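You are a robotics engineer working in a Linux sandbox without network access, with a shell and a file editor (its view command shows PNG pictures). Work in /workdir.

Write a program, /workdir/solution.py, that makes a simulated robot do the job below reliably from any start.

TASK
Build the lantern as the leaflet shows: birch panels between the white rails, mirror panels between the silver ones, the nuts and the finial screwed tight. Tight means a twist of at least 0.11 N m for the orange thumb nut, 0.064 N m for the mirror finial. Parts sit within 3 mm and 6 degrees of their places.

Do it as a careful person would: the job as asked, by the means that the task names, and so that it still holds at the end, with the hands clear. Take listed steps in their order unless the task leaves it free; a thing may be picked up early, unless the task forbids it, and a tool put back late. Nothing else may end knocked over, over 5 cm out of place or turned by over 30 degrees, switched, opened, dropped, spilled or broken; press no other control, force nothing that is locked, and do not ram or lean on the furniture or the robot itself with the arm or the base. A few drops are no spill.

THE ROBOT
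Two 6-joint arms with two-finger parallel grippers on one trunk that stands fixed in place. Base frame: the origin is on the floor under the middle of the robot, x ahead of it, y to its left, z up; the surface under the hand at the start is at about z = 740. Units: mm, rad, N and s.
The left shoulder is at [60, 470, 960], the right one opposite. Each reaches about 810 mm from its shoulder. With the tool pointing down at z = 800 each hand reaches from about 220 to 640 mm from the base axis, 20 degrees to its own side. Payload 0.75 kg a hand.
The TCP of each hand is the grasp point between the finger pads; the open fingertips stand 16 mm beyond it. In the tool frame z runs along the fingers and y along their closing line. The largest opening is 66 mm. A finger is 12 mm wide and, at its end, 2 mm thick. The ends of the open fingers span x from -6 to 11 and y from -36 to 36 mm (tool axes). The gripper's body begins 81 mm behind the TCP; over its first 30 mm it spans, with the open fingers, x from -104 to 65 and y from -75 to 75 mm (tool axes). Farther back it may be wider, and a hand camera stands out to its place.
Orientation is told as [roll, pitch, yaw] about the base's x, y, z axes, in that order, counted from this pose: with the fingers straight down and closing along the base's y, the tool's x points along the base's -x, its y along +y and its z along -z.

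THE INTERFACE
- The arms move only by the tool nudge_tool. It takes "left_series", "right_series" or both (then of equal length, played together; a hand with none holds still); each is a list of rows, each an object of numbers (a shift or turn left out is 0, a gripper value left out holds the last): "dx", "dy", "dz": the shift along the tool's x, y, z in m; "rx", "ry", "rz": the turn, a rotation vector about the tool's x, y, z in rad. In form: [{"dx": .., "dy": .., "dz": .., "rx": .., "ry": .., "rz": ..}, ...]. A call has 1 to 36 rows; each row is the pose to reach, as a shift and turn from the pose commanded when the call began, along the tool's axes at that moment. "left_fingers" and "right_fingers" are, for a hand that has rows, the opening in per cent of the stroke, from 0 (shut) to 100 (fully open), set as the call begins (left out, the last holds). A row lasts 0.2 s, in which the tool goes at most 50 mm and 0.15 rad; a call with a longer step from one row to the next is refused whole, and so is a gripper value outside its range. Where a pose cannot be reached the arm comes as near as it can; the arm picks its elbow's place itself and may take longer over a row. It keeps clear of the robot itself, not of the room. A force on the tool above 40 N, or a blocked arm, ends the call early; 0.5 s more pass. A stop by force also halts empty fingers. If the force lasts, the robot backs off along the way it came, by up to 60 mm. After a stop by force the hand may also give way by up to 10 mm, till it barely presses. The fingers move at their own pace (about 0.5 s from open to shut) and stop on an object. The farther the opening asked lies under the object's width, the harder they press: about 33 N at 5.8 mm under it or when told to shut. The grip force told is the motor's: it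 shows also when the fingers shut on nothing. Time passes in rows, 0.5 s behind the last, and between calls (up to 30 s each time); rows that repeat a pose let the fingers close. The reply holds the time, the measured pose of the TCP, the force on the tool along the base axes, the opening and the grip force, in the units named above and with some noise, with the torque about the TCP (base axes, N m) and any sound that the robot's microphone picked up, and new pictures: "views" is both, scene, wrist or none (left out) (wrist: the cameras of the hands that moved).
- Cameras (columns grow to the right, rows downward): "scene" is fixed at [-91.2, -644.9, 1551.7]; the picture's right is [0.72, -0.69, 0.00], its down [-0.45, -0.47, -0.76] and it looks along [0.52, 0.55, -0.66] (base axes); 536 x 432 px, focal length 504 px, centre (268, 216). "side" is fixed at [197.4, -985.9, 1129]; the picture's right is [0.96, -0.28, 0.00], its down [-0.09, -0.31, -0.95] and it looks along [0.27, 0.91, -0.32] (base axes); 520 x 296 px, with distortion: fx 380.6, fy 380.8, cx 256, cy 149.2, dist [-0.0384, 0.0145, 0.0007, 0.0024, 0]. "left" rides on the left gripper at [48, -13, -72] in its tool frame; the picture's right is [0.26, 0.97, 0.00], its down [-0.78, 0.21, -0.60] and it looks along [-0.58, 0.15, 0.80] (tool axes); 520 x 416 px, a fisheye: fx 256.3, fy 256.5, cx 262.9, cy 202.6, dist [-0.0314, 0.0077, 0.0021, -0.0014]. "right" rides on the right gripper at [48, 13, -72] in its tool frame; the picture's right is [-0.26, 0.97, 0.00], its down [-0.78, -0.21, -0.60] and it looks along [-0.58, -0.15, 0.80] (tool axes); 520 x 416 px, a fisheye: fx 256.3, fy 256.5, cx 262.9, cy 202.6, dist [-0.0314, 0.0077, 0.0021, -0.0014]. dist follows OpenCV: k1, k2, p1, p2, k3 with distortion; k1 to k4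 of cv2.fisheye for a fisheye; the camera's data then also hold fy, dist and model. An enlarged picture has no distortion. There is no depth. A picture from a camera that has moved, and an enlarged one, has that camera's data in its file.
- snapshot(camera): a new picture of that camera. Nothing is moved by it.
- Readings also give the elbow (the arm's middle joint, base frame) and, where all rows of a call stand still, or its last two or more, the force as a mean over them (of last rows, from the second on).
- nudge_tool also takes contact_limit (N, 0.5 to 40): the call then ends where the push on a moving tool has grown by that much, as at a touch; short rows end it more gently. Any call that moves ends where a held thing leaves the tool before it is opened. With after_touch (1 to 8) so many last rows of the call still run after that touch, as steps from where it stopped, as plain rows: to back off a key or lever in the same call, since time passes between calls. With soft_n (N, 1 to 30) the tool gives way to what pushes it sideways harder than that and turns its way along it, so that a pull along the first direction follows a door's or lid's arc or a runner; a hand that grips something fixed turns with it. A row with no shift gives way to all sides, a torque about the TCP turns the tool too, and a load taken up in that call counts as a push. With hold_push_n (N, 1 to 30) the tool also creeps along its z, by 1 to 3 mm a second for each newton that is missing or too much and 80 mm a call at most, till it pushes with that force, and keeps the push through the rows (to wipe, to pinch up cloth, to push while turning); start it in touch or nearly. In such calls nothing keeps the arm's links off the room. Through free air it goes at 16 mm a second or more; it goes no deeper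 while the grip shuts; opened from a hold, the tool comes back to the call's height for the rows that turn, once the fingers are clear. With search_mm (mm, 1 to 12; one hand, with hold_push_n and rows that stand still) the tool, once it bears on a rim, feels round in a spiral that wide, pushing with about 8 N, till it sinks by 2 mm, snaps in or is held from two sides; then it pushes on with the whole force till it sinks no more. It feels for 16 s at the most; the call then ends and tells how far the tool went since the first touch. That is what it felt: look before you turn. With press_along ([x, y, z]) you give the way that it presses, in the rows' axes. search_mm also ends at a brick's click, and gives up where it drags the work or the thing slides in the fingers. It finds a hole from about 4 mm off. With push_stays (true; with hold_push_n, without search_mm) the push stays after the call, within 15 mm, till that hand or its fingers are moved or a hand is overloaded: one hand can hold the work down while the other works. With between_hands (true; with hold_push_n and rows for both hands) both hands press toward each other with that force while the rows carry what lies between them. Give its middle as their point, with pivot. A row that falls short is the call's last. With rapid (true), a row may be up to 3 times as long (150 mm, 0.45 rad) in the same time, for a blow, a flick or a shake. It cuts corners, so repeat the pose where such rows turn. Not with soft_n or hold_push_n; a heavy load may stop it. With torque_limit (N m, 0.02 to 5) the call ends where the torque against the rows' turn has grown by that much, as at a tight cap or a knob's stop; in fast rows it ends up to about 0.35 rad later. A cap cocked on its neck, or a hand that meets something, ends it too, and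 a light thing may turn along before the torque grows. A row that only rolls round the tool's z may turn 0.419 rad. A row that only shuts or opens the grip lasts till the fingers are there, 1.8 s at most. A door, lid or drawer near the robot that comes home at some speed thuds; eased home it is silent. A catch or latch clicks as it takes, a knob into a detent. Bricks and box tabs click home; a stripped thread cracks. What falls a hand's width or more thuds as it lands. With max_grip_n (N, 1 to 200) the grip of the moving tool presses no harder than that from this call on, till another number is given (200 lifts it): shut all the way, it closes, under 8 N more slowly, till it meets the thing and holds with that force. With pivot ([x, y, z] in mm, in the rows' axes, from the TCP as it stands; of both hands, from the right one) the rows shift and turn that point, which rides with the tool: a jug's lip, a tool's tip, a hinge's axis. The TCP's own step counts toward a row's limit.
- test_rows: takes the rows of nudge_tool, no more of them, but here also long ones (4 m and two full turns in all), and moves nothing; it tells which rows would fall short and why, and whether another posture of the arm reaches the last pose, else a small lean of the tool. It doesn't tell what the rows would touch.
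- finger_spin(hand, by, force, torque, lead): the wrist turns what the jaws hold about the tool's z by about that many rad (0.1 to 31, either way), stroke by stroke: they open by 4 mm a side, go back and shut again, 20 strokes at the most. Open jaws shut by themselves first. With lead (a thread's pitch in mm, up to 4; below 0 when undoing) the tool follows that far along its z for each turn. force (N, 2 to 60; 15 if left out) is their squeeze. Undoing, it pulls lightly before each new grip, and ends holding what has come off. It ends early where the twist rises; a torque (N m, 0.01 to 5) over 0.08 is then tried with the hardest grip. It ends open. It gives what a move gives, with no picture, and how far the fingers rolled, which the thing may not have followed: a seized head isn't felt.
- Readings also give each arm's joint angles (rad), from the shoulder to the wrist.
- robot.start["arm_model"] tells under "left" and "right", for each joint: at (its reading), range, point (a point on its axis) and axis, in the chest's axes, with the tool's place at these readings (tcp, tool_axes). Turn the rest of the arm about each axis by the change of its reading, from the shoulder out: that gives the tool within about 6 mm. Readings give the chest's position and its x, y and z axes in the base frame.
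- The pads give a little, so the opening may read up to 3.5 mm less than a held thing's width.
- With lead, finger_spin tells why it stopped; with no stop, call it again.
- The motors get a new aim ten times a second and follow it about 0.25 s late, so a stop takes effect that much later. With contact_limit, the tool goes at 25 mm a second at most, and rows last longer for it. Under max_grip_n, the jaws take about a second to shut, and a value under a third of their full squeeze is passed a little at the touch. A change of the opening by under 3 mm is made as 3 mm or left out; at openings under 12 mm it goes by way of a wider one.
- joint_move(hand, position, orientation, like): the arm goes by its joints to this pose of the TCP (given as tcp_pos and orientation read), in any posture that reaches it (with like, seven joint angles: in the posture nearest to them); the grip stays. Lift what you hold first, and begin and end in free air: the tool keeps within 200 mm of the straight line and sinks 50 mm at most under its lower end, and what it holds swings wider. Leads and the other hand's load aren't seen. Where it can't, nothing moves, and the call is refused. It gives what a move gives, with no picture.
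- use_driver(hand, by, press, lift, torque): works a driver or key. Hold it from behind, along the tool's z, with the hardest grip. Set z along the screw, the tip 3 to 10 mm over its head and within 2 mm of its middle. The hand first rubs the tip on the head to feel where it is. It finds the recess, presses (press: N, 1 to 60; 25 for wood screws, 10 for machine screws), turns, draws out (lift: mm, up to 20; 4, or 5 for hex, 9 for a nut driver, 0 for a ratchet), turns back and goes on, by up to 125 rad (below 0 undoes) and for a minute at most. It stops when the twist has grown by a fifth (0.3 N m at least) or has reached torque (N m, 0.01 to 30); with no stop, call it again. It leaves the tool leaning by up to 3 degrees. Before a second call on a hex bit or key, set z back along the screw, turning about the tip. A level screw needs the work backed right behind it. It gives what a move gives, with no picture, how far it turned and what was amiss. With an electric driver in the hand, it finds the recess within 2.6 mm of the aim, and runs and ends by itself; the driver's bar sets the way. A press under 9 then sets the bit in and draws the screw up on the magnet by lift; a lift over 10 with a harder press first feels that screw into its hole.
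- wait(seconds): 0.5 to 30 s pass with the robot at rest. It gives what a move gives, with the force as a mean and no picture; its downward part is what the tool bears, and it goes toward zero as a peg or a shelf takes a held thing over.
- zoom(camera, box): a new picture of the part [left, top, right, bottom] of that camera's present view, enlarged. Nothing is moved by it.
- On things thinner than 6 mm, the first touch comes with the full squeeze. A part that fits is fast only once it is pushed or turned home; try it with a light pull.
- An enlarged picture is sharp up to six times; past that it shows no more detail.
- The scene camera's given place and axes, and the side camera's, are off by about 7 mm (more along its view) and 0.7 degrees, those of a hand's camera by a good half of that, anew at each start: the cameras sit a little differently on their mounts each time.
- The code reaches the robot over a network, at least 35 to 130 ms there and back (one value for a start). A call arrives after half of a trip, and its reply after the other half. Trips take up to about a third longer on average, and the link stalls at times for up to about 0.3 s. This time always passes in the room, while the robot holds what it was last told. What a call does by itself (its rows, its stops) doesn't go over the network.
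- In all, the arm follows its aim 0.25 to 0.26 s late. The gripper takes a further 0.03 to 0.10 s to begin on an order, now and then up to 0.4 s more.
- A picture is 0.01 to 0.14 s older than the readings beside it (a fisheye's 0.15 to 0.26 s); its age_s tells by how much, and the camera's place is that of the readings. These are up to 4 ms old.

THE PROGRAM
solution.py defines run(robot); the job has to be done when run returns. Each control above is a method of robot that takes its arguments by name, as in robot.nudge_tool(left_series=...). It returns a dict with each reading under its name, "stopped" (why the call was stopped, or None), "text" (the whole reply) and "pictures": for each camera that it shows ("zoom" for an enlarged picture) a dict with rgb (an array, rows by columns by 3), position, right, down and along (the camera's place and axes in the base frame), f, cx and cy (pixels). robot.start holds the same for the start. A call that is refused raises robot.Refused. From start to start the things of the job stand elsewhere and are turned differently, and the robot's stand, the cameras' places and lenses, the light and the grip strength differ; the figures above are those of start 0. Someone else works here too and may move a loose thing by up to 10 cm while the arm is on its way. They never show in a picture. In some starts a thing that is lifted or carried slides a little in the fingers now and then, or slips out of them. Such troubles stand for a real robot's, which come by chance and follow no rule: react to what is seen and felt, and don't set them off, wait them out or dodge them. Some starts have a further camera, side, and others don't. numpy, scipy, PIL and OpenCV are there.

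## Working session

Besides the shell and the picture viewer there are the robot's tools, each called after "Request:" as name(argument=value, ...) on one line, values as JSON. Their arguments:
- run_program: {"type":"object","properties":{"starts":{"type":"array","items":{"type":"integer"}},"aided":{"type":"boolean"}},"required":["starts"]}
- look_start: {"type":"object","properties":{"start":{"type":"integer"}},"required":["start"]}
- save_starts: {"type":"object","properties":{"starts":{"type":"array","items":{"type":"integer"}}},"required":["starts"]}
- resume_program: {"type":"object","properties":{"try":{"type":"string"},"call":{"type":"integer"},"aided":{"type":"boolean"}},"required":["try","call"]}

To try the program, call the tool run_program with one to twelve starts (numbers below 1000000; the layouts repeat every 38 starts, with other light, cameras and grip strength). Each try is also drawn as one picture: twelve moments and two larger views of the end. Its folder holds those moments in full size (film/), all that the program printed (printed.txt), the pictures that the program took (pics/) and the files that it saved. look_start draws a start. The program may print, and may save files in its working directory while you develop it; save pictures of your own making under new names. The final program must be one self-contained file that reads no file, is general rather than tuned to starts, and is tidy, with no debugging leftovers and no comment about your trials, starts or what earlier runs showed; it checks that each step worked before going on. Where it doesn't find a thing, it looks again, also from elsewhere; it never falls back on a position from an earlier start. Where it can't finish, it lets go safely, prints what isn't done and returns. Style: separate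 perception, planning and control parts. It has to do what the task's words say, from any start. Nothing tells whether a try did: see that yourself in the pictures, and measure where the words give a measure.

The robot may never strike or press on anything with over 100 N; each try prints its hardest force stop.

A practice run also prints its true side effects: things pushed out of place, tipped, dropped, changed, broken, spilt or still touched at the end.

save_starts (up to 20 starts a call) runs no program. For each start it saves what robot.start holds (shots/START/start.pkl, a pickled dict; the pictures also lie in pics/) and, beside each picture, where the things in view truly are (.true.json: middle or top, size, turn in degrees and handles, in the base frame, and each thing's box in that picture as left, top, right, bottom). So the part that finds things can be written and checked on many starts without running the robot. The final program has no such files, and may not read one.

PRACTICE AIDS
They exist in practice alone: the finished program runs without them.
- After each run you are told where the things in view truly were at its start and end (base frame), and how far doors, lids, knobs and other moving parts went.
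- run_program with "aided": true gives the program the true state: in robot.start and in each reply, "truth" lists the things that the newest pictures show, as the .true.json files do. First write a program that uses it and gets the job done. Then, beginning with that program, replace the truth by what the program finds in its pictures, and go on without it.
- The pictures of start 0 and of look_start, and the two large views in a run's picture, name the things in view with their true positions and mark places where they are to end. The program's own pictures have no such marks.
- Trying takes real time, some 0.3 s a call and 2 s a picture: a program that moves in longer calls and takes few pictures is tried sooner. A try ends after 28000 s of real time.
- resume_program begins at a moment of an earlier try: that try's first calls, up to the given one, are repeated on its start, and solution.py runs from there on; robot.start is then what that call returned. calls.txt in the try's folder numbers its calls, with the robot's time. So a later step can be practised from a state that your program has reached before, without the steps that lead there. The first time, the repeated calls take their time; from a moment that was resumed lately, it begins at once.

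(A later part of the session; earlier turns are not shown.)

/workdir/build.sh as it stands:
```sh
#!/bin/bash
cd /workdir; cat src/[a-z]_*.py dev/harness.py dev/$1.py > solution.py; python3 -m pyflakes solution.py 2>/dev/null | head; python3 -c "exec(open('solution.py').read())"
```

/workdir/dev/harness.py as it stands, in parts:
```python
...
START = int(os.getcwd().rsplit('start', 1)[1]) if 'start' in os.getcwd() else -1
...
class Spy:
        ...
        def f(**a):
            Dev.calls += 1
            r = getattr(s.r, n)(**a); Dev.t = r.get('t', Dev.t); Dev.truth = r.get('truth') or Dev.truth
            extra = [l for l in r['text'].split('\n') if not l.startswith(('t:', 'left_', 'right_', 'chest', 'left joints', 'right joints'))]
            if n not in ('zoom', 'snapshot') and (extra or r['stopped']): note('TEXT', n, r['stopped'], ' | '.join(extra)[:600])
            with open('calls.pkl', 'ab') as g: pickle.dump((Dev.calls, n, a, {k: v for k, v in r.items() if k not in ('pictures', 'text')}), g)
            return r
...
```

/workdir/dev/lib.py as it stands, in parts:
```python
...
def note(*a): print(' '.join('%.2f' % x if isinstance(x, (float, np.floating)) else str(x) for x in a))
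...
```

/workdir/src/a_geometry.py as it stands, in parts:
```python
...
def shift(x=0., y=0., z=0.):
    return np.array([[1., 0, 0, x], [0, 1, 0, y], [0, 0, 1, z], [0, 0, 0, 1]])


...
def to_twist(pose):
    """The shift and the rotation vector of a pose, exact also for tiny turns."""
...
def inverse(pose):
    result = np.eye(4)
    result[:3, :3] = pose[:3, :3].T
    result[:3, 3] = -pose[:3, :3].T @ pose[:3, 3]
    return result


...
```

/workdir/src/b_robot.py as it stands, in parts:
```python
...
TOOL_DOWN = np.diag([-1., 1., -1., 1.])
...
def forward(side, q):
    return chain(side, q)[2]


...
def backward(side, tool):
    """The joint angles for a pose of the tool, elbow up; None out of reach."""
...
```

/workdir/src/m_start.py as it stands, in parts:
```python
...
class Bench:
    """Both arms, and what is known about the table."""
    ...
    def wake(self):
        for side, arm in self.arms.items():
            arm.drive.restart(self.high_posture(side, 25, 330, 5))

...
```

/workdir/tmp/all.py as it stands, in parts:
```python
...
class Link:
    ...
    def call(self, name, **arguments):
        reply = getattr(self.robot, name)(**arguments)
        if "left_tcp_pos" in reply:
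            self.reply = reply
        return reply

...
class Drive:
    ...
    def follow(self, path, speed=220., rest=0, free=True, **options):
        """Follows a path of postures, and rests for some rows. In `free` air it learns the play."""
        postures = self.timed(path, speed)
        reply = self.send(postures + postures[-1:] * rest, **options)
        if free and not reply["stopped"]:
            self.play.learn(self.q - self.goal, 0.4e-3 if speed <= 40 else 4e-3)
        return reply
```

```bash
cd /workdir; cat src/g_finding.py src/h_world.py src/m_start.py dev/harness.py dev/lib.py dev/e5.py dev/e6.py
```

```text
# ======================================================================
# Perception: finding things
# ======================================================================

def overhead(view, height, xs, ys):
    """A view redrawn as a map of a level plane, x along the rows, and where that map is valid."""
    points = np.stack(np.broadcast_arrays(xs[:, None], ys[None, :], float(height)), -1)
    pixels = view.pixels(apply(inverse(view.pose), points))
    valid = view.covers(pixels)
    if view.blockers is not None:
        coarse = points[::4, ::4]
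        hidden = view.blockers.hide(view.eye, coarse.reshape(-1, 3)).reshape(coarse.shape[:2])
        valid &= cv2.resize(cv2.dilate(hidden.astype(np.uint8), None), valid.shape[::-1]) == 0
    return view.sample(pixels), valid


def base_candidates(view, level):
    """Poses at which the base's bright rails and ring seem to lie, the likeliest first."""
    step = 1.5
    grid = np.arange(-300, 300, step)
    xs, ys = grid + view.eye[0], grid + view.eye[1]
    colours, valid = overhead(view, level + RAIL_TOP, xs, ys)
    ridges = cv2.morphologyEx(colours.min(2), cv2.MORPH_TOPHAT, np.ones((7, 7), np.uint8)) * valid
    ridges = cv2.GaussianBlur(np.sqrt(ridges), (0, 0), 1.)
    mean, square = (cv2.blur(image, (97, 97))[48:-48, 48:-48] for image in (ridges, ridges ** 2))
    contrast = np.sqrt(np.maximum(square - mean ** 2, 0) + 1)
    x, y = np.mgrid[-48:49, -48:49] * step
    found = []
    for scale, yaw in itertools.product((0.88, 0.94, 1., 1.06, 1.12), np.arange(-30, 30, 6) * DEG):
        radius, angle = np.hypot(x, y) / scale, (np.arctan2(y, x) - yaw + 30 * DEG) % (60 * DEG) - 30 * DEG
        out, along = radius * np.cos(angle), np.abs(radius * np.sin(angle))
        shape = (radius > RING[0]) & (radius < RING[1])
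        for near, far in RAILS:
            shape |= (out > near) & (out < far) & (along < RAIL_HALF)
        shape = cv2.GaussianBlur(shape.astype(np.float32), (0, 0), 1.)
        scores = cv2.matchTemplate(ridges, shape / shape.std(), cv2.TM_CCOEFF) / contrast
        row, column = np.unravel_index(scores.argmax(), scores.shape)
        middle = np.array([xs[row + 48], ys[column + 48], level + RAIL_TOP])
        found.append((scores.max(), shift(*view.eye + (middle - view.eye) / scale - [0, 0, RAIL_TOP]) @ turn_z(yaw)))
    return [pose for _, pose in sorted(found, key=lambda entry: -entry[0])[:4]]


def find_base(view, level):
    """The base's pose in a view whose camera pose is only roughly known; None if it isn't seen."""
    fits = [fit(BARE_BASE, pose, spread((2, 2, 8), (5, 5, 3)), [view]) for pose in base_candidates(view, level)]
    best = max(fits, key=lambda result: result.match * result.count)
    best = fit(BARE_BASE, best.pose, spread((1, 1, 4), 2), [view])
    return best.pose if best.match > 0.5 and best.count > 150 else None


def long_rods_swapped(views):
    """Whether the long rods stand where the model has the short ones."""
    evidence = np.zeros(2)
    for view, rod in itertools.product(views, range(6)):
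        edges = flanks(view.eye, **rod_outline(rod, ROD_TOPS[1] + 6, ROD_TOPS[0] - 2))
        edges = edges[view.sees(edges[:, :3])]
        if len(edges):
            appeal = Trace(view, np.eye(4), edges, np.zeros((6, 6)), 8.).appeal(2.)
            evidence[rod % 2] += appeal[:, appeal.shape[1] // 2].sum()
    return evidence[1] > evidence[0]


def white_sides(views):
    """The three sides with white rails: their flanks are light, the silver ones mirror the dark plate."""
    shades = [[], []]
    for view, side in itertools.product(views, range(6)):
        eye = apply(turn_z(-side * 60 * DEG), view.eye)
        face, out = (RAILS[1, 1], 1) if eye[0] > SLOT else (RAILS[0, 0], -1)
        if abs(eye[0] - face) > 0.3 * eye[2]:
            spots = box([face + 0.5 * out], np.linspace(-15, 15, 7), [(PLATE_TOP + RAIL_TOP) / 2])
            shades[side % 2] += list(view.colours(apply(turn_z(side * 60 * DEG), spots)).mean(1))
    return list(range(int(np.median(shades[1]) > np.median(shades[0])), 6, 2))


def find_mount(side, pictures):
    """How a hand's camera sits, from the open fingers' outline in several of its pictures."""
    still = dict(pictures[0], rgb=np.mean([picture["rgb"] for picture in pictures], axis=0))
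    view = View(still, camera_mount(side), np.zeros((6, 6)))
    outline = Model([], [finger_edges(STROKE)])
    fits = [fit(outline, shift(z=depth), spread((4, 3, 3), 0.5), [view]) for depth in (-9, -3, 3, 9)]
    best = fit(outline, max(fits, key=lambda result: result.match).pose, spread(1.5, 0.5), [view])
    if best.match < 0.6:
        return None
    mount = inverse(best.pose) @ view.pose
    return mount, adjoint(mount).T @ best.information @ adjoint(mount)


# ======================================================================
# Planning: what stands where, and free ways through it
# ======================================================================

class Trouble(Exception):
    """A step didn't work."""


class Thing:
    def __init__(self, kind, pose, placed=False):
        self.kind, self.pose, self.placed = kind, pose, placed

    @property
    def skin(self):
        return apply(self.pose, self.kind.skin)

    @property
    def solids(self):
        return self.kind.solids.at(self.pose)


Load = namedtuple("Load", "thing in_hand")
Hand = namedtuple("Hand", "side q opening load")


class World:
    """The things on the table, and how much room they and the other arm leave a hand."""

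    LEAFLET_FOOT, LEAFLET_LEAN = 205., 0.3
    ARM_RADIUS = 40.

    def __init__(self, calibration):
        self.calibration = calibration
        self.things = [Thing(BASE, np.eye(4), placed=True)]

    def solids(self, without=()):
        return Solids.join([thing.solids for thing in self.things if thing not in without])

    def arm_points(self, hand):
        """Points on a hand and what it holds, and points along the middle of its arm."""
        tool = self.calibration.tool(hand.side, hand.q)
        joints = apply(self.calibration.root, chain(hand.side, hand.q)[1])
        skin = [apply(tool, hand_skin(hand.side, hand.opening))]
        if hand.load:
            skin.append(apply(tool @ hand.load.in_hand, hand.load.thing.kind.skin))
        return np.vstack(skin), np.vstack([np.linspace(joints[1], joints[2], 8), np.linspace(joints[2], joints[3], 10)])

    def room(self, side, other=None, without=()):
        return Room(self, side, other, without)


class Room:
    """Tells for one hand how far it, and what it holds, would be from everything else."""

    FAR = 30.
    OTHER_ARM_MARGIN = 20.

    def __init__(self, world, side, other, without):
        self.world, self.side, self.calibration = world, side, world.calibration
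        self.points = np.vstack([thing.skin for thing in world.things if thing not in without])
        self.other = None if other is None else world.arm_points(other)
        self.ahead = self.calibration.root[:3, 0]

    def readings(self, tool):
        """The joints' readings for a pose of the tool; None unless they are well within range."""
        q = self.calibration.readings(self.side, tool)
        return q if q is not None and (q > JOINT_LOW).all() and (q < JOINT_HIGH).all() else None

    def _distance(self, solids, points):
        low, high = solids.points.min(0) - self.FAR, solids.points.max(0) + self.FAR
        points = points[((points > low) & (points < high)).all(1)]
        return solids.distance(points).min() if len(points) else self.FAR

    def clearance(self, tool, opening, load=None, floor=0.):
        """The least gap round the hand at a pose; `floor` is added to its gap over the mat."""
        solids = hand_solids(self.side, opening)
        if load:
            solids = Solids.join([solids, load.thing.kind.solids.at(load.in_hand)])
        solids = solids.at(tool)
        behind = solids.points @ self.ahead - World.LEAFLET_LEAN * solids.points[:, 2]
        gaps = [self.FAR, solids.points[:, 2].min() + floor, World.LEAFLET_FOOT - behind.max(),
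                self._distance(solids, self.points)]
        if self.other is not None:
            skin, links = self.other
            gaps.append(solids.distance(links).min() - World.ARM_RADIUS - self.OTHER_ARM_MARGIN)
            gaps.append(self._distance(solids.grown(self.OTHER_ARM_MARGIN / 2), skin))
        return min(gaps)

    def route(self, start, end, opening, load=None, margin=18.):
        """A way in joint space between two postures, lifted at the shoulder where it has to be."""
        def gap_at(q):
            return self.clearance(self.calibration.tool(self.side, q), opening, load)

        def free(a, b, gap_a, gap_b):
            size = np.abs(b - a) @ [650, 650, 500, 230, 230, 110]
            done = 0.
            while done < size:
                room = gap_at(a + (b - a) * done / size)
                if room < min(margin, gap_a - 2 + 0.1 * done, gap_b - 2 + 0.1 * (size - done)):
                    return False
                done += max(12., 1.3 * room)
            return True

        gaps = gap_at(start), gap_at(end)
        lifts = (0., 0.12, 0.25, 0.4, 0.6)
        for up_start, up_end in sorted(itertools.product(lifts, lifts), key=sum):
            a, b = start - [0, up_start, 0, 0, 0, 0], end - [0, up_end, 0, 0, 0, 0]
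            gap_a, gap_b = (margin + 2 if up_start else gaps[0]), (margin + 2 if up_end else gaps[1])
            if free(a, b, gap_a, gap_b) and free(start, a, gaps[0], gap_a) and free(b, end, gap_b, gaps[1]):
                return [a, b, end]
        return None


def camera_aimed(side, target, distance, orientation):
    """The tool's pose at which the camera has a target well clear of the fingers."""
    ray = np.array([-0.29, -0.12 * SIGN[side], 0.95])
    return shift(*target) @ orientation @ shift(*-(camera_mount(side)[:3, 3] + distance * ray))


def bearing_from(room, target):
    """The azimuth in which a hand's shoulder has a place."""
    return heading(np.asarray(target) - room.calibration.shoulder(room.side))


def look_posture(room, target, distance, swing=0., tilt=0., roll=0.):
    """A free posture for looking at a place, as near as may be to the one wished for; or None."""
    changes = itertools.product((0, 25, -25, 50, -50), (0, 8, -8, 16, 24, 32, 40, 50), (0, 40, 90))
    for aside, lower, back in sorted(changes, key=lambda c: abs(c[0]) / 2 + abs(c[1]) + c[2] / 4):
        orientation = lean(bearing_from(room, target) + swing + aside * DEG, tilt + lower * DEG, roll)
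        tool = camera_aimed(room.side, target, distance + back, orientation)
        q = room.readings(tool)
        if q is not None and room.clearance(tool, STROKE) > 20:
            return q
    return None


# ======================================================================
# The job: getting one's bearings
# ======================================================================

MAT_LEVEL = 750.
# Swing, tilt and roll of the tool (degrees) and the camera's distance for the views of the base.
CALIBRATION_VIEWS = ((0, 15, 0, 250), (0, 15, 70, 230), (-10, 25, 130, 230), (35, 30, -20, 240),
                     (0, 15, -70, 230), (-35, 30, 20, 240), (0, 42, 0, 250))


class Bench:
    """Both arms, and what is known about the table."""

    def __init__(self, robot):
        self.link = Link(robot)
        self.world = World(Calibration(shift(450, 0, MAT_LEVEL)))
        self.arms = {side: Arm(self.link, side, self.world) for side in SIDES}
        self.arms["left"].other, self.arms["right"].other = self.arms["right"], self.arms["left"]
        self.white_sides = None

    @property
    def calibration(self):
        return self.world.calibration

    @staticmethod
    def high_posture(side, swing, reach, tilt):
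        """A posture high over the table, swung from straight ahead toward the other arm."""
        azimuth = SIGN[side] * swing * DEG
        place = SHOULDER[side] + [reach * np.cos(azimuth), reach * np.sin(azimuth), 50]
        return backward(side, shift(*place) @ lean(azimuth, tilt * DEG))

    def park(self, arm):
        arm.travel(self.high_posture(arm.side, 25, 330, 5))

    def wake(self):
        for side, arm in self.arms.items():
            arm.drive.restart(self.high_posture(side, 25, 330, 5))

    def spot_base(self, arm):
        """Looks for the base from high up. Returns the view, and the base's pose in it."""
        for swing, reach, tilt in ((52, 520, 20), (35, 500, 15), (70, 540, 25), (50, 400, 10), (52, 600, 35)):
            arm.drive.follow([self.high_posture(arm.side, swing, reach, tilt)], opening=STROKE, rest=2)
            view = arm.wide_view()
            view.cov = np.zeros((6, 6))
            base = find_base(view, 0.)
            if base is not None:
                return view, base
        raise Trouble("the base isn't to be seen")

    def adopt_base(self, view, base):
        """Makes the base's axes the world's, with the long rods where the model has them."""
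        view = copy.copy(view)
        view.pose, view.blockers = inverse(base) @ view.pose, view.blockers.at(inverse(base))
        if long_rods_swapped([view]):
            base = base @ turn_z(60 * DEG)
        base = inverse(self.calibration.root) @ base
        self.world.calibration = Calibration(shift(*base[:2, 3], MAT_LEVEL) @ turn_z(heading(base[:2, 0])))

    def anchor(self, view, without=()):
        """Corrects a view's camera pose by the base in it, and learns from that. True if it could."""
        probe = view.among(self.world.solids([self.world.things[0], *without])) if len(self.world.things) > 1 + len(without) else copy.copy(view)
        probe.cov = np.zeros((6, 6))
        result = fit(BASE, np.eye(4), carry(view.pose, view.cov), [probe])
        note("anchor", view.side, result.match, result.count, to_twist(result.pose) / [1, 1, 1, DEG, DEG, DEG])
        if result.match < 0.5 or result.count < 50:
            return False
        view.pose, view.blockers = inverse(result.pose) @ view.pose, view.blockers.at(inverse(result.pose))
        view.cov = carry(inverse(view.pose), result.cov)
        self.calibration.saw_base(view.side, view.q, view.pose,
                                  adjoint(view.pose).T @ result.information @ adjoint(view.pose))
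        return True

    def calibrate(self, arm, first):
        """Shows an arm's camera the base from several sides. Returns those views."""
        view, base = self.spot_base(arm)
        camera = inverse(base) @ view.pose
        if first:
            self.adopt_base(view, base)
        expected = self.calibration.camera(arm.side, view.q)
        camera = min((turn_z(k * 60 * DEG) @ camera for k in range(6)), key=lambda pose: gap(pose, expected)[1])
        self.calibration.saw_base(arm.side, view.q, camera, np.linalg.inv(carry(inverse(camera), spread(0.6, 0.4))))
        views, pictures = [], []
        for swing, tilt, roll, distance in CALIBRATION_VIEWS:
            q = look_posture(arm.room(), (0, 0, PLATE_TOP), distance, *np.array([swing, tilt, roll]) * DEG)
            if q is not None:
                arm.travel(q, rest=1)
                pictures.append(arm.wide_picture())
                view = arm._view(pictures[-1])
                if self.anchor(view):
                    views.append(view)
        mount = find_mount(arm.side, pictures) if len(views) >= 4 else None
        if mount is None:
            raise Trouble("the %s camera could not be calibrated" % arm.side)
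        self.calibration.saw_fingers(arm.side, *mount)
        return views


# ---------------- development harness ----------------
import os, pickle, time, traceback, io, sys, json
cv2.setNumThreads(1)
np.set_printoptions(precision=2, suppress=True, linewidth=200)
START = int(os.getcwd().rsplit('start', 1)[1]) if 'start' in os.getcwd() else -1
class Dev:
    calls = 0; t = 0.; truth = None; t0 = time.time()
def note(*a):
    with open('log.txt', 'a') as f:
        f.write('%4d %6.1f ' % (Dev.calls, Dev.t) + ' '.join('%.2f' % x if isinstance(x, (float, np.floating)) else str(x) for x in a) + '\n')
class Pick(pickle.Pickler):
    def persistent_id(s, o):
        if isinstance(o, Spy): return '@robot'
        if isinstance(o, (type, Model)) or callable(o):
            for k, v in globals().items():
                if v is o and (not isinstance(o, type) or o.__module__ == __name__): return k
class Unpick(pickle.Unpickler):
    def persistent_load(s, k): return Dev.robot if k == '@robot' else globals()[k]
def dump(name, obj):
    with open(name, 'wb') as f: Pick(f).dump(obj)
def undump(name):
    with open(name, 'rb') as f: return Unpick(f).load()
def keep(tag, **k):
    with open('keep.pkl', 'ab') as f: Pick(f).dump(dict(k, tag=tag, call=Dev.calls))
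def kept(run):
    out = []
    with open(run + '/keep.pkl', 'rb') as f:
        while f.peek(1): out.append(Unpick(f).load())
    return out
def _slim(self):
    d = dict(self.__dict__); d['rgb'] = cv2.imencode('.png', np.rint(self.rgb).clip(0, 255).astype(np.uint8), [cv2.IMWRITE_PNG_COMPRESSION, 1])[1]; return d
def _fat(self, d):
    self.__dict__.update(d); self.rgb = cv2.imdecode(d['rgb'], 1).astype(np.float32)
View.__getstate__, View.__setstate__ = _slim, _fat
View.__copy__ = lambda self: (v := object.__new__(View), v.__dict__.update(self.__dict__))[0]
class Spy:
    def __init__(s, robot):
        s.r = robot; s.start = robot.start; s.Refused = robot.Refused; Dev.robot = s; Dev.truth = robot.start.get('truth')
    def __getattr__(s, n):
        def f(**a):
            Dev.calls += 1
            r = getattr(s.r, n)(**a); Dev.t = r.get('t', Dev.t); Dev.truth = r.get('truth') or Dev.truth
            extra = [l for l in r['text'].split('\n') if not l.startswith(('t:', 'left_', 'right_', 'chest', 'left joints', 'right joints'))]
            if n not in ('zoom', 'snapshot') and (extra or r['stopped']): note('TEXT', n, r['stopped'], ' | '.join(extra)[:600])
            with open('calls.pkl', 'ab') as g: pickle.dump((Dev.calls, n, a, {k: v for k, v in r.items() if k not in ('pictures', 'text')}), g)
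            return r
        return f
Dev.robot = None
def checkpoint(obj, name=''):
    dump('cp%04d.pkl' % Dev.calls, obj); note('CHECKPOINT', name, 'cpu', time.process_time(), 'wall', time.time() - Dev.t0)
def resumed(robot):
    if robot.start['t'] < 0.5: return None
    path = open('/workdir/tmp/resume.txt').read().strip()
    Dev.calls = int(path[-8:-4]); obj = undump(path); note('RESUMED', path)
    return obj
def truth(bench, name):
    return [(apply(bench.calibration.root, t['centre']), t) for t in Dev.truth if name in t['name']]
def run(robot):
    robot = Spy(robot)
    try: main(robot)
    except Exception:
        note(traceback.format_exc()); print(traceback.format_exc()[-400:])
    note('END cpu', time.process_time(), 'wall', time.time() - Dev.t0)
import glob,pickle,time,sys,os
SRC=''.join(open(f).read() for f in sorted(glob.glob('/workdir/src/[a-z]_*.py')))
for a in sys.argv[1:]:
    if a.startswith('SCALE='): SRC=SRC.replace('SCALE = 1.008',a)
open('/workdir/tmp/all.py','w').write(SRC)
exec(compile(SRC,'/workdir/tmp/all.py','exec'))
np.set_printoptions(precision=2,suppress=True,linewidth=170)
from PIL import Image
sys.path.insert(0,'/workdir')
from mont import mont
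def oldload(path):
    L=pickle.load(open(path+'/log.pkl','rb'))
    for e in L:
        for p in (e['reply'].get('pictures') or {}).values(): p['rgb']=cv2.imdecode(p['rgb'],1)
    return L
def draw(view,model,pose,sc=1.,im=None,col=(255,0,0),gamma=1.):
    if im is None: im=cv2.resize((255*(view.rgb/255)**gamma).clip(0,255).astype(np.uint8),None,fx=sc,fy=sc,interpolation=cv2.INTER_CUBIC)
    if model is None: return im
    E=visible_edges(model,pose,view)
    for u in (view.pixels(apply(inverse(view.pose)@pose,E[:,:3]))+.5)*sc-.5:
        cv2.circle(im,(int(u[0]*16),int(u[1]*16)),10,col,-1,cv2.LINE_AA,4)
    return im
def sheet(ims,cols=3,sc=1,out='/workdir/tmp/a.png'): mont([Image.fromarray(i) for i in ims],out,cols,sc)
exec(open('/workdir/dev/harness.py').read())
def note(*a): print(' '.join('%.2f' % x if isinstance(x, (float, np.floating)) else str(x) for x in a))
np.set_printoptions(precision=2,suppress=True,linewidth=170)
def main(robot):
    start_truth = robot.start['truth']
    b = Bench(robot); b.wake(); views = []
    for side in ('right', 'left'):
        views += b.calibrate(b.arms[side], side == 'right'); b.park(b.arms[side])
    b.white_sides = white_sides(views); note('white', b.white_sides, long_rods_swapped(views), b.calibration.values[36:])
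    keep('calib', views=views, truth=start_truth, root=b.calibration.root)
    checkpoint(b)
    cal = b.calibration; R = cal.root.copy(); R[:3, 3] = 0
    for side, spots in (('right', ((-80, -150), (70, -170), (50, -360), (-100, -330))), ('left', ((-90, 170), (70, 190), (70, 340), (-90, 320)))):
        arm = b.arms[side]
        for x, y in spots:
            q = look_posture(arm.room(), apply(R, (x, y, 0)), 300, 0, -5 * DEG)
            if q is None: note('no look', x, y); continue
            arm.travel(q, rest=1); keep('survey', view=arm.wide_view())
        Dev.truth = start_truth + [t for t in (Dev.truth or []) if t['name'] not in [s['name'] for s in start_truth]]
        T = list(Dev.truth)
        names = ('candle', 'roof', 'frame', 'nut', 'finial') if side == 'right' else ('post', 'birch', 'mirror')
        for name in names:
            Dev.truth = T; c = truth(b, name)
            if name == 'finial' and not c: X = truth(b, 'nut')[0][0] * [0, 0, 1] + apply(R, (-55, -265, 0))
            elif not c: continue
            else: X = max(c, key=lambda e: e[1]['centre'][1])[0]
            rad = dict(candle=45, roof=60, frame=90, nut=22, finial=45, post=55, birch=58, mirror=58)[name]
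            tall = name in ('post', 'birch', 'mirror')
            for sw, ti, ro in ((0, -10, 0), (-60, 15, 0), (60, 15, 0), (0, 22, 0), (0, 30, 150)):
                arm2 = arm.room(); arm2.points = np.vstack([arm2.points, box(np.arange(-300, 300, 20), np.arange(-500, 500, 20), [95 if tall else 55]) @ R[:3, :3].T])
                q = look_posture(arm2, X, 210 if rad > 50 else 180, sw * DEG, ti * DEG, ro * DEG)
                if q is None: note('no look', name, sw); continue
                arm.travel(q, rest=1); keep('part', name=name, X=X, view=arm.close_view(X + np.vstack([np.eye(3), -np.eye(3)]) * rad))
        rng = np.random.default_rng(1)
        for k in range(4):
            X = RODS[k + 1] + [0, 0, 215]
            for tilt in np.arange(15 + 10 * k, 80, 5):
                tool = shift(*X) @ lean(bearing_from(arm.room(), X) + rng.uniform(-.5, .5), tilt * DEG)
                if arm.room().readings(tool) is not None: break
            else: continue
            note('servo', side, tilt, arm.readings(tool))
            arm.travel(arm.readings(shift(z=12) @ tool))
            for j in range(2):
                t2 = shift(*rng.normal(0, 1, 3)) @ tool; P = apply(inverse(t2), X - [0, 0, 60])
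                arm.settle(t2, P, 0.2, 3)
                for dz in (8, 16, 40):
                    arm.glide(shift(z=-dz) @ t2, speed=30, free=False)
                    note('down', dz, apply(arm.tool, P) - apply(shift(z=-dz) @ t2, P), (arm.drive.q - arm.drive.goal) * 1e3)
            note('learnt', arm.drive.play.learnt.T * 1e3, weight_torques(side, arm.drive.q))
        b.park(arm)
def main(robot):
    b = Bench(robot); b.wake(); arm = b.arms['right']; d = arm.drive
    q0 = np.array([0.71, 0.2, 1.4, -0.21, 0.7, 0.4])
    d.follow([q0], rest=3)
    def raw(aims, **k):
        rows = [dict(zip(("dx", "dy", "dz", "rx", "ry", "rz"), (to_twist(inverse(d.aim) @ a) / [1e3, 1e3, 1e3, 1, 1, 1]).tolist())) for a in aims]
        b.link.call('nudge_tool', right_series=rows, **k); d.aim = aims[-1]
    A0 = d.aim.copy(); qc = backward('right', A0)
    def seq(name, f, n=26, hold=0):
        raw([f(-12)] * 2); raw([f(k) for k in (-8, -4, 0)])
        for k in range(1, n):
            raw([f(k)] * (1 + hold)); e = to_twist(inverse(d.aim) @ forward('right', d.q))
            note(name, k, (d.q - backward('right', d.aim)) * 1e3, e[:3], e[3:] * 1e3)
    J = lambda v: (lambda k: forward('right', qc + np.array(v) * 1e-3 * k))
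    m = START // 38
    if m == 0: seq('j4', J([0, 0, 0, 2, 0, 0])); seq('j46', J([0, 0, 0, 2, 0, -2]))
    if m == 1: seq('z', lambda k: shift(z=-.5 * k) @ A0); seq('all', J([1, 1, 1, 1, 1, 1]))
    if m == 2: seq('j5', J([0, 0, 0, 0, 2, 0])); seq('j235', J([0, .7, -2, 0, 2, 0]))
    if m == 3: seq('j6', J([0, 0, 0, 0, 0, 2])); seq('j146hold', J([.7, 0, 0, -2, 0, 2]), hold=3, n=18)
```

```bash
cd /workdir; ls runs/008_*; for r in runs/008_*; do echo $r; cut -c13- $r/log.txt | head -30 | cut -c1-140; done
```

```text
runs/008_start0:
calls.pkl
calls.txt
film
film.png
log.txt
pics
printed.txt
solution.py

runs/008_start114:
calls.pkl
calls.txt
film
film.png
log.txt
pics
printed.txt
solution.py

runs/008_start38:
calls.pkl
calls.txt
film
film.png
log.txt
pics
printed.txt
solution.py

runs/008_start76:
calls.pkl
calls.txt
film
film.png
log.txt
pics
printed.txt
solution.py
runs/008_start0
j4 1 [-0.98  6.85 12.7  -7.61  5.13  5.27] [ 8.24 -2.98  5.6 ] [11.87 21.49 -2.63]
j4 2 [-0.98  6.85 12.7  -9.61  5.13  5.27] [ 8.14 -3.23  5.6 ] [13.06 20.98 -4.16]
j4 3 [  1.02   6.98  12.43 -11.36   4.75   7.18] [ 8.14 -2.3   5.51] [12.41 20.23 -4.84]
j4 4 [-0.47  7.18 12.45  9.62  1.97 -8.6 ] [ 8.59 -0.46  5.69] [ 0.18 23.06 -3.42]
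j4 5 [-0.46  7.31 12.18  7.96  1.64 -8.7 ] [ 8.38 -0.62  5.71] [ 1.   22.2  -4.77]
j4 6 [-0.42  7.24 12.16  5.93  1.1  -8.8 ] [ 8.14 -0.82  5.68] [ 1.95 21.11 -6.43]
j4 7 [-0.5   7.33 12.08  3.91  1.04 -8.81] [ 8.01 -1.11  5.71] [ 3.19 20.55 -7.93]
j4 8 [-0.67  7.42 12.12  1.91  1.12 -8.38] [ 7.95 -1.47  5.77] [ 4.58 20.22 -8.94]
j4 9 [-0.67  7.42 12.12 -0.09  1.12 -8.38] [ 7.84 -1.72  5.77] [  5.77  19.72 -10.46]
j4 10 [ -0.66   8.55  10.87  13.33   5.42 -13.55] [ 9.17 -0.41  6.05] [-0.44 26.9  -5.21]
j4 11 [ -0.85   8.5   10.52  10.92   5.12 -13.15] [ 8.79 -0.77  5.98] [ 0.92 25.61 -6.49]
j4 12 [-0.85  8.64 10.56  3.73  4.92  0.53] [ 8.46 -1.62  6.06] [ 5.28 23.79  1.63]
j4 13 [-0.79  8.69 10.36  1.91  4.74  0.49] [ 8.27 -1.8   6.05] [ 6.22 23.02  0.19]
j4 14 [-0.85  8.82 10.3  -1.26  4.71  2.32] [ 8.11 -2.22  6.11] [ 8.16 22.24 -0.39]
j4 15 [-0.77  8.81 10.32 -3.26  4.66  2.1 ] [ 8.01 -2.42  6.11] [ 9.27 21.71 -2.18]
j4 16 [-0.44  8.89 10.27 -7.52  4.22  4.82] [ 7.75 -2.73  6.12] [11.38 20.28 -2.94]
j4 17 [ -1.14   8.91  10.05  12.66  -0.3  -10.58] [ 7.75 -0.38  6.13] [-1.77 20.9  -2.21]
j4 18 [ -1.32   9.04  10.03  10.86  -0.81 -10.75] [ 7.58 -0.68  6.21] [-0.72 20.07 -3.64]
j4 19 [ -1.74   9.16  10.12   9.22  -0.68 -10.87] [ 7.54 -1.14  6.3 ] [ 0.67 19.92 -4.76]
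j4 20 [ -1.81   9.28  10.68   7.22  -2.09 -10.86] [ 7.44 -1.38  6.47] [ 1.55 18.76 -6.3 ]
j4 21 [ -1.91   9.29  10.81   5.21  -2.06 -10.87] [ 7.39 -1.71  6.5 ] [ 2.87 18.41 -7.81]
j4 22 [ -1.91   9.38  10.88   3.21  -2.09 -10.87] [ 7.34 -1.97  6.56] [ 4.09 18.03 -9.34]
j4 23 [-2.06  9.47 11.25  1.24  3.44 -1.74] [ 8.41 -2.78  6.65] [ 7.76 23.01 -1.67]
j4 24 [-2.3   9.49 10.63  0.61  4.87 -1.73] [ 8.35 -3.06  6.55] [ 8.74 23.56 -1.9 ]
j4 25 [-2.21  9.64 10.64 -1.37  4.81 -1.7 ] [ 8.29 -3.26  6.62] [ 9.87 23.16 -3.46]
j46 1 [-2.11 10.01 10.44  0.23  1.51  2.34] [ 8.   -2.27  6.76] [ 6.89 20.93  1.1 ]
j46 2 [-2.11 10.01 10.44 -1.77  1.51  4.34] [ 7.9  -2.51  6.76] [ 8.06 20.43  1.57]
j46 3 [ -2.47  10.35  10.11  11.93   1.36 -11.78] [ 8.48 -1.06  6.87] [ 0.11 23.67 -3.66]
j46 4 [-2.64 10.36 10.19  9.76  2.04 -9.67] [ 8.51 -1.48  6.9 ] [ 1.8  23.83 -3.11]
j46 5 [-2.85 10.44  9.83  7.74  2.78 -7.25] [ 8.4  -1.86  6.88] [ 3.36 23.72 -2.07]
runs/008_start114
j6 1 [-1.46  7.62 13.35  5.8   1.44 -8.3 ] [ 8.74 -1.44  6.11] [ 3.19 22.83 -5.72]
j6 2 [ -1.46   8.46  12.22   5.79   1.68 -10.31] [ 8.6  -1.4   6.31] [ 3.24 22.76 -7.7 ]
j6 3 [-1.34  8.6  12.1   5.67  1.44 -9.63] [ 8.56 -1.34  6.35] [ 3.18 22.53 -7.2 ]
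j6 4 [ -1.33   8.52  12.03   5.66   1.46 -11.64] [ 8.5  -1.35  6.29] [ 3.18 22.4  -9.19]
j6 5 [-1.11  8.22 11.89  1.58  1.59  2.24] [ 8.17 -1.72  6.12] [ 5.51 21.04  1.43]
j6 6 [-1.11  8.13 11.82  1.58  1.61  0.23] [ 8.11 -1.73  6.07] [ 5.5  20.91 -0.56]
j6 7 [-1.01  8.2  11.76  1.59  1.56 -1.75] [ 8.11 -1.68  6.08] [ 5.42 20.88 -2.59]
j6 8 [-0.56  8.13 11.74 -0.01  1.6  -1.46] [ 8.06 -1.63  6.02] [ 6.04 20.46 -3.82]
j6 9 [-0.54  8.81 10.53  0.03  1.99 -3.49] [ 7.85 -1.58  6.12] [ 6.04 20.3  -5.76]
j6 10 [-0.67  9.14  8.81  5.92  8.86 -7.45] [ 8.78 -1.4   5.94] [ 5.2  26.76 -4.9 ]
j6 11 [-0.81  9.12  8.98  5.92  5.08 -9.42] [ 8.13 -1.2   5.99] [ 3.83 23.44 -6.79]
j6 12 [ -0.89   9.21   8.9    5.9    5.02 -11.43] [ 8.1  -1.25  6.02] [ 3.9  23.37 -8.77]
j6 13 [-0.68  9.24  8.95  3.94  4.89 -1.6 ] [ 8.03 -1.37  6.03] [ 5.  22.8 -0.6]
j6 14 [-0.76  9.24  8.8   3.92  4.85 -3.62] [ 7.95 -1.42  6.01] [ 5.04 22.61 -2.57]
j6 15 [-0.76  9.33  8.87  3.92  4.83 -5.61] [ 8.   -1.44  6.06] [ 5.09 22.73 -4.58]
j6 16 [-0.76  9.33  8.87  3.92  4.83 -7.61] [ 8.   -1.46  6.06] [ 5.11 22.73 -6.58]
j6 17 [-0.79 10.2   8.47  3.95  2.91 -9.67] [ 7.78 -1.32  6.41] [ 4.47 21.44 -8.65]
j6 18 [ -0.89  10.22   8.61   3.94   2.93 -11.68] [ 7.83 -1.4   6.45] [  4.62  21.59 -10.63]
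j6 19 [-0.92 10.34  8.5   1.67  2.07  0.38] [ 7.55 -1.62  6.5 ] [ 5.74 20.16 -0.31]
j6 20 [-0.7   9.89  9.54  0.04  1.2   0.59] [ 7.61 -1.71  6.46] [ 6.33 19.5  -1.58]
j6 21 [-0.76 10.44  8.44 -0.27  1.9  -1.37] [ 7.43 -1.77  6.53] [ 6.73 19.52 -3.66]
j6 22 [-0.6  10.44  8.48 -0.27  1.79 -3.79] [ 7.45 -1.69  6.52] [ 6.58 19.47 -6.2 ]
j6 23 [-0.5  10.5   8.42 -0.26  1.75 -5.77] [ 7.45 -1.64  6.54] [ 6.5  19.45 -8.23]
j6 24 [-0.43 10.48  8.65  2.39  7.   -7.54] [ 8.64 -1.79  6.54] [ 7.3  25.11 -8.02]
j6 25 [-0.43 10.39  8.58  2.39  7.02 -9.54] [ 8.58 -1.8   6.48] [  7.3   24.97 -10.01]
j146hold 1 [ 0.72 10.71  8.48 -5.13  2.73  3.15] [ 7.69 -1.27  6.57] [ 8.04 19.73 -3.92]
j146hold 2 [-0.06 10.88  8.47 -3.14  2.65  1.15] [ 7.74 -1.47  6.69] [ 7.49 20.23 -3.93]
j146hold 3 [-0.77 11.05  8.61 -1.13  2.61 -0.84] [ 7.88 -1.63  6.83] [ 6.91 20.93 -3.98]
j146hold 4 [-1.66 11.21  8.8  -0.47  2.81 -0.76] [ 7.98 -2.08  6.99] [ 7.39 21.53 -2.89]
j146hold 5 [-2.51 10.95 10.18  1.48  1.53 -2.72] [ 8.25 -2.32  7.17] [ 6.65 21.85 -2.98]
runs/008_start38
z 1 [-0.05  9.07 -7.11  9.49 15.28 -9.05] [3.42 0.29 2.97] [ 0.84 18.33 -2.02]
z 2 [-0.16  8.8  -6.98  9.89 14.97 -9.55] [3.33 0.29 2.87] [ 0.55 18.   -2.11]
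z 3 [ -0.59   8.98  -8.65  10.25  16.48 -10.18] [2.93 0.1  2.67] [ 0.92 18.   -1.99]
z 4 [ -0.59   9.28  -2.87  10.56  13.15 -10.7 ] [ 4.9  -0.07  3.87] [ 0.89 20.86 -3.06]
z 5 [ -0.61   9.06  -3.15  10.97  14.2  -11.2 ] [ 4.92 -0.09  3.71] [ 0.96 21.44 -3.16]
z 6 [-0.33  9.45 -2.72  8.49 11.58 -7.17] [ 4.66 -0.07  3.96] [ 1.43 19.21 -1.31]
z 7 [-0.33  9.3  -2.85  8.91 11.13 -7.66] [4.5  0.02 3.87] [ 0.96 18.64 -1.43]
z 8 [-0.26  9.44 -4.19  9.37 12.75 -8.2 ] [4.3  0.09 3.68] [ 1.   19.09 -1.49]
z 9 [-0.56  9.53 -4.58  9.29 12.63 -6.89] [ 4.11 -0.05  3.67] [ 1.19 18.64  0.  ]
z 10 [-0.4   9.75 -5.95  9.75 14.07 -7.86] [3.9  0.08 3.51] [ 1.11 18.98 -0.56]
z 11 [-0.13 10.36 -4.83  8.39 12.46 -5.97] [4.27 0.09 3.99] [ 1.5  18.84 -0.11]
z 12 [-0.5   9.83  0.48  7.02  9.77 -4.48] [ 5.76 -0.48  4.71] [ 2.66 20.59 -0.08]
z 13 [-0.42 10.01 -0.94  7.47 11.77 -4.27] [ 5.61 -0.44  4.53] [ 2.86 21.35  0.59]
z 14 [-0.29 10.08 -2.09  6.   11.76 -2.8 ] [ 5.09 -0.44  4.35] [ 3.37 19.95  0.98]
z 15 [ 0.2  10.19 -3.54  6.23 13.37 -3.42] [ 4.87 -0.16  4.11] [ 3.2  20.23  0.41]
z 16 [ 0.81 10.05 -3.74  6.77 14.38 -3.82] [5.01 0.17 3.96] [ 2.77 21.02  0.1 ]
z 17 [ 0.77 10.16 -5.22  7.22 15.19 -4.4 ] [4.58 0.25 3.75] [ 2.54 20.55  0.09]
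z 18 [ 0.3  10.29 -3.65  8.08 13.02 -6.33] [4.9  0.13 4.12] [ 1.94 20.36 -1.08]
z 19 [ 0.52 10.24 -3.22  8.12 12.63 -5.37] [5.02 0.25 4.16] [ 1.72 20.39 -0.27]
z 20 [ 0.71 10.36 -4.23  8.61 13.41 -6.35] [4.82 0.42 4.02] [ 1.41 20.4  -0.87]
z 21 [ 0.52 10.41 -5.47  9.06 15.04 -6.96] [4.6  0.33 3.83] [ 1.68 20.83 -0.84]
z 22 [ 0.7   9.9   0.86  6.46 12.24 -3.57] [ 6.54 -0.15  4.69] [ 3.31 23.23 -0.38]
z 23 [ 0.59 10.78 -0.54  6.92 12.35 -4.14] [ 6.28 -0.08  4.86] [ 3.07 22.93 -0.44]
z 24 [ 0.91 11.09 -0.21  3.6  12.29 -1.2 ] [ 6.39 -0.31  5.03] [ 4.84 22.68 -0.42]
z 25 [ 0.94 10.87  0.82  3.6  11.61 -0.26] [ 6.64 -0.32  5.11] [ 4.76 22.84  0.4 ]
all 1 [ 3.14 10.35  5.95 -6.41  4.11  7.91] [ 6.94 -0.    5.81] [ 6.89 18.11 -1.27]
all 2 [ 2.31  9.36  6.67 -9.81  0.95  8.75] [ 6.04 -0.66  5.53] [ 8.21 13.99 -2.48]
all 3 [  1.54   7.9    7.66 -10.1    2.06   9.18] [ 6.04 -1.27  5.07] [ 9.34 14.39 -1.71]
all 4 [  2.57   6.85   6.49 -11.31   2.86  12.48] [ 5.37 -0.81  4.31] [ 9.11 12.75  0.32]
all 5 [2.46 6.27 5.73 1.3  1.46 1.9 ] [5.23 0.79 3.9 ] [ 0.9  13.45 -0.29]
runs/008_start76
j5 1 [-2.08  7.33 12.97  1.9  -5.8  -1.76] [ 6.87 -1.61  5.98] [ 2.94 14.48 -1.72]
j5 2 [-2.02  7.04 12.85  1.73 -1.03 -1.92] [ 7.58 -1.96  5.81] [ 4.78 18.44 -2.01]
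j5 3 [-1.83  7.08 12.3   1.75 -1.69 -1.91] [ 7.25 -1.75  5.73] [ 4.25 17.36 -2.04]
j5 4 [-1.84  7.79 11.81  1.93 -3.28 -1.85] [ 7.   -1.58  5.99] [ 3.58 16.16 -1.87]
j5 5 [-2.    7.89 11.94  1.55  1.49 -1.98] [ 7.91 -2.1   6.06] [ 5.85 20.66 -2.24]
j5 6 [-1.91  7.96 11.88  1.56 -0.55 -1.97] [ 7.54 -1.87  6.09] [ 4.97 18.79 -2.27]
j5 7 [-1.89  8.54 10.83  1.8  -1.63 -1.95] [ 7.1  -1.68  6.19] [ 4.28 17.43 -2.02]
j5 8 [-1.89  8.54 10.83  1.8  -3.63 -1.95] [ 6.72 -1.52  6.2 ] [ 3.5  15.59 -2.03]
j5 9 [-1.87  8.67 10.41  1.79  2.33 -1.95] [ 7.67 -1.94  6.17] [ 5.76 20.78 -2.02]
j5 10 [-1.87  8.67 10.41  1.79  0.33 -1.95] [ 7.29 -1.78  6.19] [ 4.98 18.94 -2.02]
j5 11 [-1.46  8.66 10.4   1.55 -1.58 -1.79] [ 6.96 -1.42  6.17] [ 4.06 17.15 -2.32]
j5 12 [-0.95  8.87 10.15  0.22  3.4  -1.45] [ 7.82 -1.67  6.18] [ 6.42 21.38 -3.33]
j5 13 [-0.95  8.87 10.15  0.22  1.4  -1.45] [ 7.44 -1.51  6.19] [ 5.64 19.54 -3.33]
j5 14 [-0.95  8.87 10.15  0.22 -0.6  -1.45] [ 7.06 -1.35  6.21] [ 4.85 17.71 -3.33]
j5 15 [-1.2   8.92 10.18  1.58 -2.62 -1.87] [ 6.75 -1.16  6.27] [ 3.44 16.26 -2.58]
j5 16 [-1.56  9.12 10.39  0.04  0.86 -1.25] [ 7.41 -1.84  6.42] [ 6.13 19.42 -2.94]
j5 17 [-1.57  9.21 10.46  0.04 -1.16 -1.24] [ 7.08 -1.68  6.49] [ 5.37 17.71 -2.95]
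j5 18 [-1.36  9.22 10.64 -0.12 -3.13 -1.62] [ 6.8  -1.44  6.53] [ 4.58 16.05 -3.62]
j5 19 [-1.52  9.25 10.28  0.17  1.67 -3.25] [ 7.52 -1.84  6.47] [ 6.32 20.21 -4.88]
j5 20 [-1.53  9.33 10.34  0.17 -0.35 -3.24] [ 7.2  -1.69  6.54] [ 5.57 18.5  -4.9 ]
j5 21 [-1.53  9.33 10.34  0.17 -2.35 -3.24] [ 6.82 -1.52  6.55] [ 4.79 16.66 -4.9 ]
j5 22 [-1.46  8.92 12.31 -0.21  0.69 -1.75] [ 8.04 -1.92  6.72] [ 6.55 20.84 -3.96]
j5 23 [-1.52 10.26 10.28  0.06  1.1  -3.31] [ 7.7  -1.81  6.98] [ 6.42 20.62 -5.19]
j5 24 [-1.52 10.34 10.35  0.06 -0.93 -3.3 ] [ 7.38 -1.65  7.05] [ 5.66 18.91 -5.21]
j5 25 [-1.44 10.43 10.43  0.07 -3.   -3.52] [ 7.06 -1.44  7.12] [ 4.83 17.17 -5.5 ]
j235 1 [-1.04  8.44 26.68 -0.36 -5.95  2.25] [13.13 -2.4   8.87] [ 6.91 28.14 -2.14]
j235 2 [-0.93  8.88 26.81 -0.46 -7.83  1.98] [13.   -2.22  9.12] [ 6.28 26.95 -2.64]
j235 3 [-1.32  7.86 26.49 -0.38 -9.83  2.1 ] [12.08 -2.21  8.64] [ 5.43 23.81 -2.03]
j235 4 [ -1.29   7.58  27.08  -0.35 -11.38   2.06] [11.94 -2.11  8.63] [ 4.86 22.68 -2.12]
j235 5 [ -1.1    6.69  28.36  -0.55 -12.43   2.01] [11.98 -2.02  8.45] [ 4.51 22.06 -2.51]
```

```bash
cd /workdir; cat > dev/e7.py <<'EOF'
def main(robot):
    b = Bench(robot); b.wake(); arm = b.arms['right']; d = arm.drive
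    q0 = np.array([0.71, 0.2, 1.4, -0.21, 0.7, 0.4])
    d.follow([q0], rest=3)
    def jm(q):
        aim = forward('right', q); r = aim @ TOOL_DOWN
        o = [np.arctan2(r[2, 1], r[2, 2]), -np.arcsin(r[2, 0]), np.arctan2(r[1, 0], r[0, 0])]
        b.link.call("joint_move", hand='right', position=aim[:3, 3].tolist(), orientation=[float(a) for a in o], like=np.insert(q, 2, 0).tolist())
        return aim
    A0 = d.aim.copy(); qc = backward('right', A0)
    def seq(name, f, n=20):
        jm(f(-15)); jm(f(0))
        for k in range(1, n):
            aim = jm(f(k)); e = to_twist(inverse(aim) @ forward('right', d.q))
            note(name, k, (d.q - f(k)) * 1e3, e[:3], e[3:] * 1e3)
    J = lambda v: (lambda k: qc + np.array(v) * 1e-3 * k)
    Z = lambda s: (lambda k: backward('right', shift(z=-s * k) @ A0))
    m = START // 38
    if m == 0: seq('j4', J([0, 0, 0, 2, 0, 0]))
    if m == 1: seq('z', Z(.5))
    if m == 2: seq('z2', Z(2), 12); seq('j5', J([0, 0, 0, 0, 2, 0]), 12)
    if m == 3: seq('j6', J([0, 0, 0, 0, 0, 2]))
EOF
./build.sh e7
```

```text
(no output)
```

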